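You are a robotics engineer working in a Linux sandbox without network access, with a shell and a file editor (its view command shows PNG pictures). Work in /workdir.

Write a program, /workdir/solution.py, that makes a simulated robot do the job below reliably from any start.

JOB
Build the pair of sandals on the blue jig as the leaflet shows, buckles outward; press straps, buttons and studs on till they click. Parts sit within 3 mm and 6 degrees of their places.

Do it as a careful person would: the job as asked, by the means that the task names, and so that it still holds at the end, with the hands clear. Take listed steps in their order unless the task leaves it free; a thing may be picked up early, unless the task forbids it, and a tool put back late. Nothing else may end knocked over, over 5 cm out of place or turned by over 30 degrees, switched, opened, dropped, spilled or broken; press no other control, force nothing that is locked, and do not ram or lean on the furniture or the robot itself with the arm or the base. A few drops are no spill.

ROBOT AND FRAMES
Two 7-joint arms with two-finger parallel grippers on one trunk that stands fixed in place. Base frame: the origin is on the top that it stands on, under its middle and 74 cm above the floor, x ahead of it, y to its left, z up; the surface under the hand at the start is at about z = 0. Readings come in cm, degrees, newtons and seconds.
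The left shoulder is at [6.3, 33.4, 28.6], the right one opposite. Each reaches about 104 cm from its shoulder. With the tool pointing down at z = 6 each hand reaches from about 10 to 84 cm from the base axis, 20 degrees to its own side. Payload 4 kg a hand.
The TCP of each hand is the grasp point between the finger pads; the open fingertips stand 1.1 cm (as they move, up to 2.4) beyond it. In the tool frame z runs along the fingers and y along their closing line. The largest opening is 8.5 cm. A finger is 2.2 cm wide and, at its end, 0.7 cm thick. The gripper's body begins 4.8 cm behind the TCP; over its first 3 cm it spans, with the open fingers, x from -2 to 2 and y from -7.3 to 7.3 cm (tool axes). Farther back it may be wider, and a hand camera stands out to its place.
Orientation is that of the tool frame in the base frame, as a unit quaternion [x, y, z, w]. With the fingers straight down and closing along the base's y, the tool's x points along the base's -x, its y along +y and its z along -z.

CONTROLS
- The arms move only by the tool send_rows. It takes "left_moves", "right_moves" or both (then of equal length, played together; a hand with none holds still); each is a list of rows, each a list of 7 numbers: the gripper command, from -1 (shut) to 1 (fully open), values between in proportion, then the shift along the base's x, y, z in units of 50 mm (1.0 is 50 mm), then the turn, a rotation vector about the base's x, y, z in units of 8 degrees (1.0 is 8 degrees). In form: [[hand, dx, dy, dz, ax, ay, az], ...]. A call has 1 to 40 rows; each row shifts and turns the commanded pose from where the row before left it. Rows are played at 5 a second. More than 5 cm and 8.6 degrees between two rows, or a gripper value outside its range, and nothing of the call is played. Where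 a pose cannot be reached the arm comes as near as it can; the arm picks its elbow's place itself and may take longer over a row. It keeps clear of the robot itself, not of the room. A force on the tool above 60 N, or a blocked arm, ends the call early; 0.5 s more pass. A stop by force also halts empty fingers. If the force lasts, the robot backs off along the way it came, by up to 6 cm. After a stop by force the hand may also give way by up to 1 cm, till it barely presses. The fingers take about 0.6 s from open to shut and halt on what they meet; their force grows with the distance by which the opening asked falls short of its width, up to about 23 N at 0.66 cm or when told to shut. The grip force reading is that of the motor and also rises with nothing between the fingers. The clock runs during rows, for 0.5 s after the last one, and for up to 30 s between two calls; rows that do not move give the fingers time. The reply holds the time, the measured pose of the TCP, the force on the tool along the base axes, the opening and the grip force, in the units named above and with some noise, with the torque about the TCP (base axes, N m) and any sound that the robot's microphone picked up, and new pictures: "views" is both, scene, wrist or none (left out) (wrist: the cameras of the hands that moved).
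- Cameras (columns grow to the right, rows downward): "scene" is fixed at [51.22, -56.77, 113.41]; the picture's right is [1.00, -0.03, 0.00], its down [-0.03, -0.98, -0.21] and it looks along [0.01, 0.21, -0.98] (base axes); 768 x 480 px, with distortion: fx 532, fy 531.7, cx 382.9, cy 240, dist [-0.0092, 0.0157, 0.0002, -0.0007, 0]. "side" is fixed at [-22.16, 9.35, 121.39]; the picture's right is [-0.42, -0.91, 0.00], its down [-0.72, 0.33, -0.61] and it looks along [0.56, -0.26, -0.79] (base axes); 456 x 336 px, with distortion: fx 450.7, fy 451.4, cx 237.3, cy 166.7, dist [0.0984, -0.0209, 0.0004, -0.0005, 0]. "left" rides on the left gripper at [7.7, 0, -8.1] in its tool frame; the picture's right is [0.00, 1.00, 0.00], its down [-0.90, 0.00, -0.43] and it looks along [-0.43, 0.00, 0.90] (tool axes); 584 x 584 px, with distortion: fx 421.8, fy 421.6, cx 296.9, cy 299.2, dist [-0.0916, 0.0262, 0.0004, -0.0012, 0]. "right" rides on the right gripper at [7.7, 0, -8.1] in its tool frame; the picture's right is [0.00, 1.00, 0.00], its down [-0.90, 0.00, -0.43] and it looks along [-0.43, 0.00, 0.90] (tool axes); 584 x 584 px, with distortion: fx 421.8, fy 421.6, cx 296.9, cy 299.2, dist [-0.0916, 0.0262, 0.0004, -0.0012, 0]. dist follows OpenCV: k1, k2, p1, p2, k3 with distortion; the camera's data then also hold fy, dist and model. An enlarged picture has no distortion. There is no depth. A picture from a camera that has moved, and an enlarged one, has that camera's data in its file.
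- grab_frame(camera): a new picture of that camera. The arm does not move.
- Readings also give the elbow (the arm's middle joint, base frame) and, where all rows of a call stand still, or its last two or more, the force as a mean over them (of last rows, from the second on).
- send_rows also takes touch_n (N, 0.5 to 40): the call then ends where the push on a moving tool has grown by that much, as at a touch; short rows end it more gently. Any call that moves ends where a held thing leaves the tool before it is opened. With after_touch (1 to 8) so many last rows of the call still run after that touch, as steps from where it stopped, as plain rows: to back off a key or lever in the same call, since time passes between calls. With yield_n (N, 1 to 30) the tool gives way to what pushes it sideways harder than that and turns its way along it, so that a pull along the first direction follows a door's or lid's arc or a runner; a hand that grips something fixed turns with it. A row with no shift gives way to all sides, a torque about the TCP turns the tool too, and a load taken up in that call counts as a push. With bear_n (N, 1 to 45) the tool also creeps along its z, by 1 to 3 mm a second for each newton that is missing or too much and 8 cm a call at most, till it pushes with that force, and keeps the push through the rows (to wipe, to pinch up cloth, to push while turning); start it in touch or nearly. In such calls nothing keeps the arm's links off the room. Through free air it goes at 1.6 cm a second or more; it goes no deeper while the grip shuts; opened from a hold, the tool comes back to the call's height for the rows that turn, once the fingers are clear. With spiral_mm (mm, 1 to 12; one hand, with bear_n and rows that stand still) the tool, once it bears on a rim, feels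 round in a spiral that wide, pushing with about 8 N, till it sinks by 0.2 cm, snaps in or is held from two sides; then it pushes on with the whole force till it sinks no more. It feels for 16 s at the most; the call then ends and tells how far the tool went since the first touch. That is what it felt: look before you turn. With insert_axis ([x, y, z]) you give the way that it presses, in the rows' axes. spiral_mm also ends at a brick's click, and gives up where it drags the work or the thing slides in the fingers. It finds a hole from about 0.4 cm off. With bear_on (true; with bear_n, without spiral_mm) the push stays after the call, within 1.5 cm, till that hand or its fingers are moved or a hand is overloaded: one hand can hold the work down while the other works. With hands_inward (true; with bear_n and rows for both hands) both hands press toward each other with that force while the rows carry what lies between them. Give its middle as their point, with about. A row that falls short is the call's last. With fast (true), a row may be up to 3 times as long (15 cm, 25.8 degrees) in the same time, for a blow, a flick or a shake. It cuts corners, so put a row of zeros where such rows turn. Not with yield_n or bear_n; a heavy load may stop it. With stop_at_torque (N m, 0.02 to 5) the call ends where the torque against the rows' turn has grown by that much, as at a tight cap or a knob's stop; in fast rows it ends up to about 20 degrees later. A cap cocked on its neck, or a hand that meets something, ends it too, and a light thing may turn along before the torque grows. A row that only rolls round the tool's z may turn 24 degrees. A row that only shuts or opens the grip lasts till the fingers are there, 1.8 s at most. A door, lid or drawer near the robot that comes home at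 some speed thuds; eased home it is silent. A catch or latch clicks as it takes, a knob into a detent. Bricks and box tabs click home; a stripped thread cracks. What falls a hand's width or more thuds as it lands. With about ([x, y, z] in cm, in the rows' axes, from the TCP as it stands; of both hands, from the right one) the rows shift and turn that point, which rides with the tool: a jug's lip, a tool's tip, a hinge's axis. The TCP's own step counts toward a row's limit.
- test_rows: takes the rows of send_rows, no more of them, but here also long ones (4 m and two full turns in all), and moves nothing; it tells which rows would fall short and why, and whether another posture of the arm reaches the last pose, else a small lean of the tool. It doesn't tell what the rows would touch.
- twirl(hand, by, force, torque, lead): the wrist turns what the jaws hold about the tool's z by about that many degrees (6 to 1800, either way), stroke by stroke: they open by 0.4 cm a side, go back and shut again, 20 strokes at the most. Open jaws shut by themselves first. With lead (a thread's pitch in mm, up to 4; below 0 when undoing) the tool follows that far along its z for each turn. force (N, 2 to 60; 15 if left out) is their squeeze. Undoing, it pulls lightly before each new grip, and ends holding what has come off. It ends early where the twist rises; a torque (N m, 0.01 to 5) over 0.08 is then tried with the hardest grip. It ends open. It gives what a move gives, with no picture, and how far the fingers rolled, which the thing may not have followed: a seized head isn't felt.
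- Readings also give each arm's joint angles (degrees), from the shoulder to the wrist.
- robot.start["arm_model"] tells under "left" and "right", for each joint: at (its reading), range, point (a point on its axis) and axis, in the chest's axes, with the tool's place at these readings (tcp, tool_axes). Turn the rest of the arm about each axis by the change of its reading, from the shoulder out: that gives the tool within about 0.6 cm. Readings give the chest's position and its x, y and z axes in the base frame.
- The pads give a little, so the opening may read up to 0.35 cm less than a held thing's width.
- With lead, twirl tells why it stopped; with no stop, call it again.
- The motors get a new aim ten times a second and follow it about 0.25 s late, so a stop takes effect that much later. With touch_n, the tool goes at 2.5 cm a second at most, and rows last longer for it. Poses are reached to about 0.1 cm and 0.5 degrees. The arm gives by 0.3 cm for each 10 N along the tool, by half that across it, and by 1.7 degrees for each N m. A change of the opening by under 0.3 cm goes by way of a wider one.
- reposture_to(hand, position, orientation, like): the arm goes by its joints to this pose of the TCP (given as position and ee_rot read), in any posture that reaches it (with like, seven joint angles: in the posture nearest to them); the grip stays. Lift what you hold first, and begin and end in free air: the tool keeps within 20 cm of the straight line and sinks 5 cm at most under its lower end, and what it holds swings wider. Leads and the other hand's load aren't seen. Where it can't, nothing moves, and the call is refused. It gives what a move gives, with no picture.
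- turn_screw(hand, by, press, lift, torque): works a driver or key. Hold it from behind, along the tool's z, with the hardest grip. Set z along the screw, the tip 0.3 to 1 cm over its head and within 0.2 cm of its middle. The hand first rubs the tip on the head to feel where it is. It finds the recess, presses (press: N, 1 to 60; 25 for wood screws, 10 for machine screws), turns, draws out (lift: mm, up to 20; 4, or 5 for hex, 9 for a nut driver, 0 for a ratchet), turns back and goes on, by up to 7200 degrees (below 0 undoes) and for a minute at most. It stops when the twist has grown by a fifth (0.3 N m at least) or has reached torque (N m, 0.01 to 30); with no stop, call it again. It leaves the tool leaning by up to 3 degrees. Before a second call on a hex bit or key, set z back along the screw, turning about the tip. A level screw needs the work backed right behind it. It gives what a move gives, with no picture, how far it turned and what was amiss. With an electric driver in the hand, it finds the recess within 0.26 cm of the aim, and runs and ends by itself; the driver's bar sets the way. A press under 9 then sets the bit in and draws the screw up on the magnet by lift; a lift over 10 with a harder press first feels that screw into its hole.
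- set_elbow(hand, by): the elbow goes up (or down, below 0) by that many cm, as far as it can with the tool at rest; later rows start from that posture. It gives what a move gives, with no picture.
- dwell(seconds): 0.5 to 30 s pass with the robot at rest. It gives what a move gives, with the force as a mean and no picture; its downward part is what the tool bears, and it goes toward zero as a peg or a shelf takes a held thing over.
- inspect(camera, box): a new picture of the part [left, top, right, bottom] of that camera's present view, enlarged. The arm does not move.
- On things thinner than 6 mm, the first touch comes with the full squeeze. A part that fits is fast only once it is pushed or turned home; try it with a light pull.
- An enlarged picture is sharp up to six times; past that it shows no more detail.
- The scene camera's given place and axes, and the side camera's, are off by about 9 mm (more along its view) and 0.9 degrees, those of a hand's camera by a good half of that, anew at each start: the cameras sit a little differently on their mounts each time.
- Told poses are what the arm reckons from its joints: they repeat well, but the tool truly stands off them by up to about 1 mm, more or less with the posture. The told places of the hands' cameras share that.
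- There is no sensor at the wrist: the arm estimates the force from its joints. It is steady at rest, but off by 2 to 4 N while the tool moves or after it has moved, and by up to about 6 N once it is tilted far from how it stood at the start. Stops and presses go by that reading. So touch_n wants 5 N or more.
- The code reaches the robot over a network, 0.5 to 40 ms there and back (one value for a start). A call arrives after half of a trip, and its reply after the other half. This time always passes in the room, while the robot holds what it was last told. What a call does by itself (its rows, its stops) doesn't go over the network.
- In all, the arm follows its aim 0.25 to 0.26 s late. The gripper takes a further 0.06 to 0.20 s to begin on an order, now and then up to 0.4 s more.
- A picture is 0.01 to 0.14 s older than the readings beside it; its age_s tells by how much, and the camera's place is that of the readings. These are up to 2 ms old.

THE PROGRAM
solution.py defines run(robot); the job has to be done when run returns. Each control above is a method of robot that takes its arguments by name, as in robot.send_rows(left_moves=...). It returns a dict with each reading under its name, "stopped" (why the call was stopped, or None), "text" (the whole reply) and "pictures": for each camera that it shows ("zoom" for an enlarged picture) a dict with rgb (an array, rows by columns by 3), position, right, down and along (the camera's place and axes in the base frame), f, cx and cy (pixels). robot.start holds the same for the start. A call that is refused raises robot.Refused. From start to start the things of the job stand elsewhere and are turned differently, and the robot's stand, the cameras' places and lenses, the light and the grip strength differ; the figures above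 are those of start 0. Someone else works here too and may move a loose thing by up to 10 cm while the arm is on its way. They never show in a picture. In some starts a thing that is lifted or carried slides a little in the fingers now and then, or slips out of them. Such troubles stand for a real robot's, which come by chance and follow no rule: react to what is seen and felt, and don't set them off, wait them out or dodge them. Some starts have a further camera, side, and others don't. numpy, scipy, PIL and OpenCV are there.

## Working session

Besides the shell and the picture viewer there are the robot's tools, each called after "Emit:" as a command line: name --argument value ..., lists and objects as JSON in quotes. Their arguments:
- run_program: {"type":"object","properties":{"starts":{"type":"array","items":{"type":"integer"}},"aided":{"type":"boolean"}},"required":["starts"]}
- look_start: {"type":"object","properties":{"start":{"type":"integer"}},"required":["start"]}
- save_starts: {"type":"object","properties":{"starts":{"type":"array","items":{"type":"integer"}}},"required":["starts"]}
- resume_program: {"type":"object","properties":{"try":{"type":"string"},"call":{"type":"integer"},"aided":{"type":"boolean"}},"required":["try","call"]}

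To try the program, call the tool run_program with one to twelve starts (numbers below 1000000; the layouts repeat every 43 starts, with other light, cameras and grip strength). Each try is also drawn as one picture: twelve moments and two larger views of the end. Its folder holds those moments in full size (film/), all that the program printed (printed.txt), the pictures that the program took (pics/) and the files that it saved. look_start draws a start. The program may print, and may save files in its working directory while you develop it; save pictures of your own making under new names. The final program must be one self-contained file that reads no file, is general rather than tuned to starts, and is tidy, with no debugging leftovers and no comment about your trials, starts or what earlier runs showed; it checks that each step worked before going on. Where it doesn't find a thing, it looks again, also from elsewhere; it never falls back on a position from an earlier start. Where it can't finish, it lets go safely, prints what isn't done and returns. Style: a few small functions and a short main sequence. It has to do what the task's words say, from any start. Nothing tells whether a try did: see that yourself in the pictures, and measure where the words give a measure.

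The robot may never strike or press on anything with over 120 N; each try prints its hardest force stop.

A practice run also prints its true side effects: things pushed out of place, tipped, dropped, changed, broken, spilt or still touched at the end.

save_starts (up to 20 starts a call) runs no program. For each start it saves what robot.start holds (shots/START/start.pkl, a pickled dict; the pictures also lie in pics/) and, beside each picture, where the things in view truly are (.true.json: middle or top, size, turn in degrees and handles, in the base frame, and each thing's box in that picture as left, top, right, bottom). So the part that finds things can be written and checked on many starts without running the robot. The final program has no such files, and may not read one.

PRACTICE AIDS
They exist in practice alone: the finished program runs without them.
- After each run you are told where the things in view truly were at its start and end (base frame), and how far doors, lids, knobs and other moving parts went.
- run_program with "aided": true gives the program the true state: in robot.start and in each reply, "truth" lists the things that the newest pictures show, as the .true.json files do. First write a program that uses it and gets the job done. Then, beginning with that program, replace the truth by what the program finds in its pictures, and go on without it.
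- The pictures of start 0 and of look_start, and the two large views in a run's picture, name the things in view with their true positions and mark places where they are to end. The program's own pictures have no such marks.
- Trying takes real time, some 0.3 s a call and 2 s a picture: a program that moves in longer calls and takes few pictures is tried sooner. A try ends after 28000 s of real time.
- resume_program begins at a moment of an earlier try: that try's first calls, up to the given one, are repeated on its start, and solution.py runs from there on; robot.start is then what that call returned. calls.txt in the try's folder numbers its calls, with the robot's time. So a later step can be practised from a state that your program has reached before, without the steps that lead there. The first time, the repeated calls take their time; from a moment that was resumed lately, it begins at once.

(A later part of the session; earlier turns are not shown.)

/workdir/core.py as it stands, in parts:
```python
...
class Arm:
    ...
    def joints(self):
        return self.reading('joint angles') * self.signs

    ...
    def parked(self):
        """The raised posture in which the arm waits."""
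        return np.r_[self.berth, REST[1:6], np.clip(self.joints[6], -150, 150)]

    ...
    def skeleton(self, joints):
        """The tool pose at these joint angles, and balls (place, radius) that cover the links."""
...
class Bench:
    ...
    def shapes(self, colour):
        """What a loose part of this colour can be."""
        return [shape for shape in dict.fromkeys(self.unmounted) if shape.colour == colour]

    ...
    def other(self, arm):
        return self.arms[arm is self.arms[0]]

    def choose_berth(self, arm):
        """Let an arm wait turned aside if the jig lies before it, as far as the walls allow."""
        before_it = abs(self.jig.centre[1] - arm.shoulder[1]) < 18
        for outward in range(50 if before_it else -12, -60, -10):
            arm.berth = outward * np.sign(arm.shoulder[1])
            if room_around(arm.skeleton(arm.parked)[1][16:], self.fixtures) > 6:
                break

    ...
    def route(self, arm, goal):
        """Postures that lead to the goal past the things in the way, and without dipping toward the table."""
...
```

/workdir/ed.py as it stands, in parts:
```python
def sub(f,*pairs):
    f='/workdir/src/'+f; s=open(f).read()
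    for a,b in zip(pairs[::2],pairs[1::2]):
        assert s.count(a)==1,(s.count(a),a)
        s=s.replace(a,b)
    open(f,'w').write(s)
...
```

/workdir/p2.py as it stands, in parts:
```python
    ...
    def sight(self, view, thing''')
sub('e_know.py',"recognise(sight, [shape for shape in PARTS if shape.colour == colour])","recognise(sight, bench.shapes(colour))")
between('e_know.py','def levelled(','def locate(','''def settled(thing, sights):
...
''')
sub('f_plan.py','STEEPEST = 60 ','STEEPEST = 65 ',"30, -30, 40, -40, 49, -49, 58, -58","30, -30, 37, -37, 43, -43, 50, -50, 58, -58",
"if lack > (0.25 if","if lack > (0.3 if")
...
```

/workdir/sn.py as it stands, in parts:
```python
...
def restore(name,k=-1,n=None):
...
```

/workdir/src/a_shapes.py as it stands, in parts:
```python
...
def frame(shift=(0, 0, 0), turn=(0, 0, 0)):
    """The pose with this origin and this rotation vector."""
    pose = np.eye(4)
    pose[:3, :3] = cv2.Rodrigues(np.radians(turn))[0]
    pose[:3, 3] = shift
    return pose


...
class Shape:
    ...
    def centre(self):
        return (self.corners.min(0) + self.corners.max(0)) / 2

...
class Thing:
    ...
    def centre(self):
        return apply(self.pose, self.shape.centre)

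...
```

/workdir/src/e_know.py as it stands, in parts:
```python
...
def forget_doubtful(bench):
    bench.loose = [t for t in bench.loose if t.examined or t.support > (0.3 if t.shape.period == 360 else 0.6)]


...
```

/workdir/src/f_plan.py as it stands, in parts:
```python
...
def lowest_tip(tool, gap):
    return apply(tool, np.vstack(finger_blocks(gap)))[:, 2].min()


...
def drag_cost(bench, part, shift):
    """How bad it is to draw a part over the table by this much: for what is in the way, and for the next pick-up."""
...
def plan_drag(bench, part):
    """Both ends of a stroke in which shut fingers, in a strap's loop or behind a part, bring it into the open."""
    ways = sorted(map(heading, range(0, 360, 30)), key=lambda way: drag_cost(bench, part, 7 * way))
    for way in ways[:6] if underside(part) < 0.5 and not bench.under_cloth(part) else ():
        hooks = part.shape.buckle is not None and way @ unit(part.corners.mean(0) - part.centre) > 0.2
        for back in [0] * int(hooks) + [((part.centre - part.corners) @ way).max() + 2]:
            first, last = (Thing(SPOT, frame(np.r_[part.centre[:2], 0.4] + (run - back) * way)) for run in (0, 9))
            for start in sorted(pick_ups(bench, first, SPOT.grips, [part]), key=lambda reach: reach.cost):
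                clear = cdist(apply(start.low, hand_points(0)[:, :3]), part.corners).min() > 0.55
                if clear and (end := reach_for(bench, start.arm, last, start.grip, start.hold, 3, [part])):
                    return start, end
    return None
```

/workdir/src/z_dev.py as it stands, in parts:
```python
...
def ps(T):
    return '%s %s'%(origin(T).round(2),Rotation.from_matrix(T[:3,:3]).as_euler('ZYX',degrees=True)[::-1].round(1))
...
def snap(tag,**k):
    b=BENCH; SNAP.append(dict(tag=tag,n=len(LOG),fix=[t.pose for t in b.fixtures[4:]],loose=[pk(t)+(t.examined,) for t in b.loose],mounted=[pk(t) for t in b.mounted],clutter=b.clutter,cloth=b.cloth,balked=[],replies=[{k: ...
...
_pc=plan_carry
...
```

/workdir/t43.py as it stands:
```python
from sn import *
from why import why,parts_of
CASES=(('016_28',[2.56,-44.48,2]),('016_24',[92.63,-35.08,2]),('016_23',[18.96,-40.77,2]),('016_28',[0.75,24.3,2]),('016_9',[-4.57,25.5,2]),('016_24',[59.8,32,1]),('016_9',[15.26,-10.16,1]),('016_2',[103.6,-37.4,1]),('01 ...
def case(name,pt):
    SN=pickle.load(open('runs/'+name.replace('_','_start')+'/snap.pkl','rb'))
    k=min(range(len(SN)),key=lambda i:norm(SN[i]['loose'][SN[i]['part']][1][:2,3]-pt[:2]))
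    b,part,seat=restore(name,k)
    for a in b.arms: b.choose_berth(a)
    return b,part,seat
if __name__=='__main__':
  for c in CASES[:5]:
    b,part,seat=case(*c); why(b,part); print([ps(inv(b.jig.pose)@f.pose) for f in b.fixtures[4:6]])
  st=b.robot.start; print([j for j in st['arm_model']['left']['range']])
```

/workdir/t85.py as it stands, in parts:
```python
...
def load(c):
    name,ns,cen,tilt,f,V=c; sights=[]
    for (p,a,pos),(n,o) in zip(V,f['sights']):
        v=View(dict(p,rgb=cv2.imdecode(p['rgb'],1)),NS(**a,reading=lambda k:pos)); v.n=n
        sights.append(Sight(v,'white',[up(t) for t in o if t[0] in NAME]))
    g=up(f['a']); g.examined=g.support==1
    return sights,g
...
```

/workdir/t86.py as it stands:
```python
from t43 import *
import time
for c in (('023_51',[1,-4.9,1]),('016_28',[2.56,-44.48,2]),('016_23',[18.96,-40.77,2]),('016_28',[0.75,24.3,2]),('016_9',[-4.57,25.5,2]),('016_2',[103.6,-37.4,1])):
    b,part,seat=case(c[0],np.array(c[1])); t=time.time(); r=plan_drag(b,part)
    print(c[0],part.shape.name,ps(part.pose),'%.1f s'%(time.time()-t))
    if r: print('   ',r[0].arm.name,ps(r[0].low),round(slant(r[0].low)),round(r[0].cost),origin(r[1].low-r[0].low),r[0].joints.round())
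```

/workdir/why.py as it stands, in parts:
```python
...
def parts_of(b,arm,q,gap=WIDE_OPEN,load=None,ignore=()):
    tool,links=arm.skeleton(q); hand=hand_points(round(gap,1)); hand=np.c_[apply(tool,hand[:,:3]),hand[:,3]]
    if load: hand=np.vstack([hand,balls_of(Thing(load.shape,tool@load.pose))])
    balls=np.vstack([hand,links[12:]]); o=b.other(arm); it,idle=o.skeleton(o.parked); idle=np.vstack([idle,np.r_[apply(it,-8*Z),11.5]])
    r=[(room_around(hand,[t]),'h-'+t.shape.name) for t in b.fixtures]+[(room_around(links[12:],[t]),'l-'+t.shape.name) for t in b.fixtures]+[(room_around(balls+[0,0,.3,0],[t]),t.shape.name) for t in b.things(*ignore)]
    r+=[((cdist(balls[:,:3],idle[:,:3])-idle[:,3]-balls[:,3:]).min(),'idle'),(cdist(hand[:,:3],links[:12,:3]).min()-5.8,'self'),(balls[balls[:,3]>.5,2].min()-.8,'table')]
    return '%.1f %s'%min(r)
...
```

View /workdir/v/m.png

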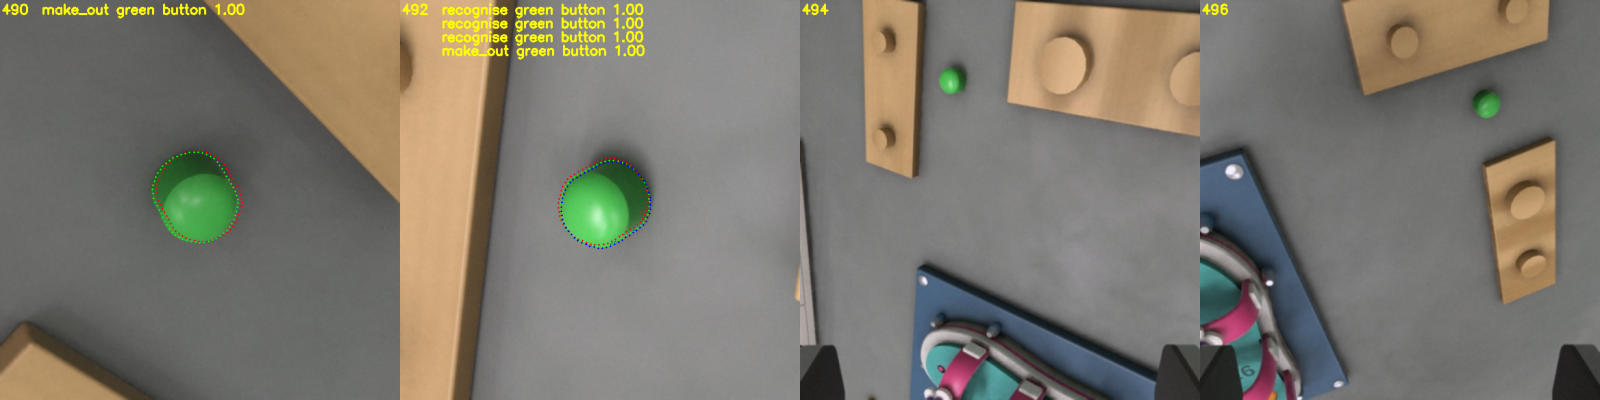

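```bash
cd /workdir && python3 - <<'E'
from ed import *
sub('e_know.py','''    bench.loose = [t for t in bench.loose if t.examined or t.support > (0.3 if t.shape.period == 360 else 0.6)]
''','''    """Drop poor sightings, and those of a colour of which all parts are mounted."""
    bench.loose = [thing for thing in bench.loose if bench.shapes(thing.shape.colour)
                   and (thing.examined or thing.support > (0.3 if thing.shape.period == 360 else 0.6))]
''')
E
sh build.sh; sh lg.sh 027_57 'no free way' 6 2 50 | cut -c1-200
```

```text
 load #161 y0. y0. 1.06
 fit #161 aim_at right sole [0.03 -0.07 0.02] y-1.1 0.75
 INS heel cushion OK #161 [-0.04 0.05] -0.04/1
 HOME #169 heel cushion [0.06 0.04 -0.07] [0.2 -0.4 0.9] dz -0.06 sup 0.98
 see #171 #173 right footbed (0.95) -> right footbed [34.34 -31.12 1.7] y-91.2 0.90 cpu 0.4
PLAN right footbed [34.34 -31.12 1.7] y-91.2 0.9 left tilt 0 cost 21 12 home cpu 0.1
Setback: the left arm has no free way.
 see #178 #176 right footbed (0.90) -> right footbed [34.33 -31.14 1.7] y-91.2 0.87 cpu 0.4
PLAN right footbed [34.33 -31.14 1.7] y-91.2 0.87 left tilt 0 cost 336 12 home cpu 0.3
Setback: the left arm has no free way.
 see #183 #181 right footbed (0.87) -> right footbed [34.34 -31.14 1.7] y-91.2 0.91 cpu 0.4
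PLAN right footbed [34.34 -31.14 1.7] y-91.2 0.91 right tilt 0 cost 114 16 RELAY [13.12 9.45 0.] y0. cpu 1.6
--
 load #252 y0. y-0. 0.95
 fit #252 aim_at left sole [0. 0.06 0.01] y0. 1.00
 INS left footbed OK #252 [-0.01 -0.] 0.01/0
 HOME #260 left footbed [-0.03 0.04 -0.01] [-0. 1.8 -0.1] dz 0.08 sup 0.80
 see #265 #262 left heel strap (0.90) -> left heel strap [29.22 40.06 0.] y-6.8 0.95 cpu 0.7
PLAN left heel strap [29.22 40.06 0.] y-6.8 0.95 right tilt 10 cost 79 68 home cpu 0.2
Setback: the right arm has no free way.
 see #272 #269 left heel strap (0.95) -> left heel strap [29.23 40.02 0.] y-6.7 0.94 cpu 0.8
PLAN left heel strap [29.23 40.02 0.] y-6.7 0.94 left tilt 10 cost 416 65 home cpu 0.4
```

```bash
cd /workdir && grep -n "PLAN\|Setback\|DRAG\|see \|FLIP" runs/027_start55/log.txt | sed -n '/small flower/,$p' | cut -c1-210 | head -70
```

```text
491:  see #453 #451 small flower (0.98) -> small flower [20.67 13.28  1.7 ] [ 0.  -0.  50.8] 0.93 cpu 0.1
492:PLAN small flower [20.67 13.28  1.7 ] [ 0.  -0.  50.8] 0.93 right tilt 0 cost 3 35 home cpu 0.4
502:Setback: the small flower slipped out of the fingers.
505:  see #464 #466 small flower (1.00) -> small flower [20.16 17.53  0.  ] [ 0.   0.  21.7] 0.98 cpu 0.2
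510:  see #470 #472 small flower (0.98) -> small flower [20.16 17.54  0.  ] [-0.   0.  21.9] 0.96 cpu 0.2
513:  FLIP #474 small flower True [180] 
515:PLAN small flower [20.17 17.54  0.5 ] [-180.     0.    21.7] 0.97 right tilt 20 cost 2697 798 RELAY [ 63.14 -11.83   1.23] [-180.  -84.  -45.] cpu 11.7
526:Setback: the fingers missed the small flower.
529:  see #488 #486 small flower (0.97) -> small flower [19.98 17.63  0.  ] [-0.   0.  21.9] 0.97 cpu 0.2
532:  FLIP #490 small flower True [180] 
533:PLAN small flower [20.   17.61  0.5 ] [-180.    0.   22.] 0.97 right tilt 20 cost 2881 792 RELAY [ 49.74 -45.92   1.23] [ 96.9 -29.8 -33.5] cpu 10.6
541:Setback: the fingers missed the small flower.
544:  see #499 #501 small flower (0.97) -> small flower [19.97 17.65  0.  ] [ 0.   0.  21.6] 0.99 cpu 0.2
547:  FLIP #503 small flower True [180] 
548:NOPLAN small flower [19.98 17.64  0.5 ] [-180.    -0.    21.8]
549:Setback: neither hand can get at the small flower.
552:  see #505 #507 small flower (1.00) -> small flower [20.01 17.65  0.  ] [ 0.  0. 22.] 1.00 cpu 0.2
555:  FLIP #509 small flower True [180] 
557:! DRAG small flower right [17.25 16.62  2.92] [180.   0. -70.] [9. 0. 0.]
570:  see #517 #523 small flower (0.99) -> small flower [27.22 17.65  0.5 ] [180.   -0.   21.8] 0.00 cpu 0.1
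580:  see #533 #535 small flower (0.95) -> small flower [ 80.26 -37.1    1.7 ] [ 0.  -0.  12.2] 1.00 cpu 0.2
583:  FLIP #537 small flower False [0] 
584:PLAN small flower [ 80.26 -37.1    1.7 ] [ 0.  -0.  12.2] 1.0 right tilt 10 cost 56 90 RELAY [ 63.32 -12.01  -0.  ] [0. 0. 0.] cpu 2.7
604:  see #556 #558 small flower (1.00) -> small flower [ 63.37 -11.97   0.  ] [ 0.  -0.  -0.4] 1.00 cpu 0.2
607:  FLIP #560 small flower False [0] 
608:PLAN small flower [ 63.37 -11.97   0.  ] [ 0.  -0.  -0.4] 1.0 right tilt 0 cost 5 28 home cpu 0.3
634:  see #586 #584 small flower (0.86) -> small flower [20.11 17.65  0.  ] [ 0.  0. 22.] 0.98 cpu 0.2
637:  FLIP #588 small flower True [180] 
638:NOPLAN small flower [20.11 17.64  0.49] [-180.     0.    21.9]
639:Setback: neither hand can get at the small flower.
642:  see #590 #592 small flower (0.99) -> small flower [20.08 17.67  0.  ] [ 0.   0.  21.9] 0.98 cpu 0.2
645:  FLIP #594 small flower True [180] 
647:PLAN small flower [20.11 17.65  0.5 ] [-180.     0.    21.9] 0.98 left tilt 30 cost 2082 1017 RELAY [ 36.71 -41.84   1.09] [ 82.  -59.8  36.9] cpu 6.4
681:  see #626 #629 small flower (1.00) -> small flower [ 37.69 -43.41   0.  ] [-0.  -0.  30.9] 0.99 cpu 0.2
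685:  FLIP #632 small flower True [180] 
687:PLAN small flower [ 37.68 -43.4    0.5 ] [180.   -0.   30.6] 1.0 right tilt 20 cost 2422 806 RELAY [47.35  3.47  1.23] [ 96.9 -29.8  56.5] cpu 10.9
714:  see #658 #660 small flower (1.00) -> small flower [48.47  2.84  0.  ] [-0.   0.  34.2] 0.98 cpu 0.2
717:  FLIP #662 small flower True [180] 
719:NOPLAN small flower [48.47  2.85  0.5 ] [180.    0.   34.3]
720:Setback: neither hand can get at the small flower.
723:  see #666 #664 small flower (0.99) -> small flower [48.49  2.84  0.  ] [ 0.   0.  34.5] 1.00 cpu 0.2
726:  FLIP #668 small flower True [180] 
727:PLAN small flower [48.49  2.84  0.5 ] [180.    0.   34.3] 1.0 right tilt 30 cost 1762 1008 RELAY [54.55 -3.46  1.09] [86.  0. 45.] cpu 7.1
757:  see #699 #697 small flower (1.00) -> small flower [54.12 -3.82  1.12] [ 90.3 -30.   45.3] 1.00 cpu 3.7
758:PLAN small flower [54.12 -3.82  1.12] [ 90.3 -30.   45.3] 1.0 right tilt 1 cost 1163 91 RELAY [ 62.12 -33.01   1.1 ] [ 69.4 -28.4  25.1] cpu 15.7
778:  see #720 #718 small flower (1.00) -> small flower [ 62.1 -32.1   0. ] [ 0. -0. 28.] 0.99 cpu 0.2
781:  FLIP #722 small flower False [0] 
782:PLAN small flower [ 62.1 -32.1   0. ] [ 0. -0. 28.] 0.99 right tilt 0 cost 4 28 home cpu 0.4
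810:  see #750 #748 yellow button (1.00) -> yellow button [38.94 14.16  0.  ] [ 0.  -0.   0.5] 1.00 cpu 0.2
811:PLAN yellow button [38.94 14.16  0.  ] [ 0.  -0.   0.5] 1.0 right tilt 0 cost 5 10 home cpu 0.3
835:  see #773 #771 green button (1.00) -> green button [ 68.03 -56.04   0.  ] [ 0.  -0.  -9.9] 1.00 cpu 0.2
836:PLAN green button [ 68.03 -56.04   0.  ] [ 0.  -0.  -9.9] 1.0 right tilt 10 cost 96 71 home cpu 1.0
864:  see #798 #800 yellow stud (1.00) -> yellow stud [37.98 -8.12  0.  ] [ 0.  -0.   1.4] 1.00 cpu 0.2
865:PLAN yellow stud [37.98 -8.12  0.  ] [ 0.  -0.   1.4] 1.0 right tilt 0 cost 9 6 home cpu 0.6
887:  see #819 #821 green stud (1.00) -> green stud [ 68.22 -21.85   0.  ] [-0.   0.   3.4] 1.00 cpu 0.2
888:PLAN green stud [ 68.22 -21.85   0.  ] [-0.   0.   3.4] 1.0 right tilt 0 cost 9 9 home cpu 0.2
```

```bash
cd /workdir && cat sn.py; cat > t91.py <<'E'
from t43 import *
SN=pickle.load(open('runs/027_start57/snap.pkl','rb'))
for k,s in enumerate(SN):
    nm=s['loose'][s['part']][0]
    if nm in('right footbed','left heel strap'):
        b,part,seat=restore('027_57',k)
        for a in b.arms: b.choose_berth(a)
        pick,put=S._pc(b,part,seat); arm=pick.arm
        print(k,nm,arm.name,[(a.joints.round(),a.parked.round()) for a in b.arms],pick.joints.round())
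        for a,goal in ((b.other(arm),b.other(arm).parked),(arm,pick.joints)):
            try: print('  ok',a.name,len(b.route(a,goal)))
            except Setback as e:
                print('  ',e,parts_of(b,a,a.joints),parts_of(b,a,goal),[parts_of(b,a,q)+' z%.0f'%a.skeleton(q)[0][2,3] for q in np.linspace(a.joints,goal,8)])
print(ps(b.jig.pose),[ps(f.pose) for f in b.fixtures[4:]])
E
python3 t91.py
```

```text
from rp import *
def restore(name,k=-1,n=None):
    d='runs/'+name.replace('_','_start'); SN=pickle.load(open(d+'/snap.pkl','rb')); s=SN[k] if n is None else [x for x in SN if x['n']>=n][0]
    class R: Refused=KeyError; start=pickle.load(open(d+'/log.pkl','rb'))[0]
    b=Bench(R); b.fixtures+=[Thing(sh,p) for sh,p in zip((WALL,WALL,LEAFLET),s['fix'])]
    b.loose=[replace(up(t),examined=t[3]) for t in s['loose']]; b.mounted=[up(t) for t in s['mounted']]; b.jig=b.mounted[0]; b.clutter=s['clutter']; b.balked=s['balked']; b.cloth=s.get('cloth',b.cloth)
    for a,r in zip(b.arms,s['replies']): a.reply=r
    part=b.loose[s['part']]; seats=seats_of(b.jig,0)+seats_of(b.jig,1)
    for st in seats:
        if st.base.thing: st.thing=next((t for t in b.mounted if t.shape is st.shape and norm(origin(t.pose-st.pose))<1.5),None)
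    seat=min((x for x in seats if x.shape is part.shape and x.base.thing),key=lambda x:norm(origin(x.pose-s['seat'])))
    return b,part,seat
4 right footbed left [(array([-15.,  -0.,   3.,  62.,  -0., 110., -48.]), array([-12.,   0.,   0.,  62.,   0., 110., -48.])), (array([ 41.,   8.,   3., 126., -26.,  56.,  -3.]), array([ 12.,   0.,   0.,  62.,   0., 110.,  -3.]))] [-69.  63.   0.  34.   0.  83. -68.]
  ok right 1
  ok left 5
5 right footbed left [(array([-15.,  -0.,   3.,  62.,  -0., 110., -48.]), array([-12.,   0.,   0.,  62.,   0., 110., -48.])), (array([ 31.,  13.,   2., 118., -18.,  61., -47.]), array([ 12.,   0.,   0.,  62.,   0., 110., -47.]))] [-69.  63.   0.  33.  -0.  83. -68.]
  ok right 1
  ok left 3
6 right footbed left [(array([-15.,  -0.,   3.,  62.,  -0., 110., -48.]), array([-12.,   0.,   0.,  62.,   0., 110., -48.])), (array([ 35.,   3.,   1., 130., -23.,  52., -68.]), array([ 12.,   0.,   0.,  62.,   0., 110., -68.]))] [-69.  63.   0.  33.   0.  83. -68.]
  ok right 1
  ok left 5
7 right footbed right [(array([-15.,  -0.,   3.,  62.,  -0., 110., -48.]), array([-12.,   0.,   0.,  62.,   0., 110., -48.])), (array([ 69.,   8.,  -2., 131.,  27.,  24.,  77.]), array([ 12.,   0.,   0.,  62.,   0., 110.,  77.]))] [ 80.  25.   0. 111.  -0.  44. -10.]
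  ok left 1
  ok right 1
9 left heel strap right [(array([  6.,  33.,   2.,  93.,   3.,  83., -78.]), array([-12.,   0.,   0.,  62.,   0., 110., -78.])), (array([ 20.,  -0.,  -9.,  62.,  -0., 110.,  53.]), array([ 12.,   0.,   0.,  62.,   0., 110.,  53.]))] [ 71.  65.   0.  26.   2.  79. -12.]
  ok left 1
  ok right 3
10 left heel strap right [(array([ 50.,  12.,   1., 121., -18.,  64., -86.]), array([-12.,   0.,   0.,  62.,   0., 110., -86.])), (array([ 20.,  -0.,  -9.,  62.,  -0., 110.,  53.]), array([ 12.,   0.,   0.,  62.,   0., 110.,  53.]))] [ 71.  65.   0.  26.   2.  79. -12.]
  ok left 1
   the right arm has no free way 8.7 l-wall 1.9 idle ['8.7 l-wall z55', '10.4 l-wall z52', '12.9 l-wall z49', '11.3 idle z44', '2.4 idle z38', '-8.0 idle z31', '-8.8 idle z24', '1.9 idle z15']
[33.21 -2.52  0.  ] [ -0.   -0.  -89.9] ['[78.41 -2.46  0.  ] [ -0.   -0.  -89.9]', '[ 34.05 -47.71   0.  ] [   0.    -0.  -178.9]', '[58.61 -2.89  0.2 ] [ 62.   -0.  -87.9]']
```

```bash
cd /workdir && grep -n "SPOT" src/a_shapes.py && python3 - <<'E'
from ed import *
sub('f_plan.py','''    ways = sorted(map(heading, range(0, 360, 30)), key=lambda way: drag_cost(bench, part, 7 * way))
''','''    ways = sorted(map(heading, range(0, 360, 30)), key=lambda way: drag_cost(bench, part, 7 * way))
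    foot = np.r_[part.centre[:2], min(part.centre[2] / 3, 0.4)]
''','frame(np.r_[part.centre[:2], 0.4] + (run - back) * way)','frame(foot + (run - back) * way)')
E
sh build.sh; cat > t92.py <<'E'
from t43 import *
SN=pickle.load(open('runs/027_start55/snap.pkl','rb'))
k=[i for i,s in enumerate(SN) if s['n']>=503][0]
b,part,seat=restore('027_55',k)
for a in b.arms: b.choose_berth(a)
r=plan_drag(b,part); print(ps(part.pose),[ (ps(x.low),lowest_tip(x.low,0)) for x in r])
E
python3 t92.py; timeout 500 python3 t86.py | cut -c1-200 | tail -12
```

```text
296:SPOT = Shape('spot', 'black', [np.zeros((1, 3))], grips=[Grip(0 * Z, a, 0, 0) for a in range(0, 180, 20)])
[19.98 17.64  0.5 ] [-180.    -0.    21.8] [('[17.21 18.67  2.61] [180.   0.  70.]', np.float64(0.18282439621521007)), ('[26.21 18.67  2.61] [180.   0.  70.]', np.float64(0.18282439621521007))]
023_51 left middle strap [ 0.98 -4.92  0.94] [88.7 10.4 39.9] 3.7 s
    left [ 3.11 -7.46  3.09] [180.  20. -50.] 20 396 [9. 0. 0.] [-83.  39.   0.  89. -12.  70. -28.]
016_28 right toe strap [  2.56 -44.48   0.  ] [ 0.  -0.  87.5] 34.9 s
016_23 right heel strap [ 18.96 -40.77   3.45] [  99.6  -55.4 -103. ] 6.6 s
    right [ 16.7  -36.11   3.15] [180.  30. -10.] 30 400 [ 0. -9.  0.] [-12.  22.   0. 128.  -1.  59.  -1.]
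016_28 left heel strap [ 0.75 24.3   3.46] [89.8  0.1 78.1] 7.3 s
    right [ 8.54 25.51  2.9 ] [180. -50. 110.] 50 441 [-7.79 -4.5   0.  ] [ 62.  34.   0. 133. -57. -42.  14.]
016_9 left heel strap [-4.57 25.48  2.5 ] [ 75.9 -50.2  15.7] 4.5 s
    right [ 1.51 24.42  2.9 ] [180. -50. 130.] 50 311 [-7.79 -4.5   0.  ] [  62.   37.    0.  123.   93.   46. -153.]
016_2 right toe strap [103.6  -37.38   0.8 ] [ 91.2  -7.5 -38.3] 2.1 s
```

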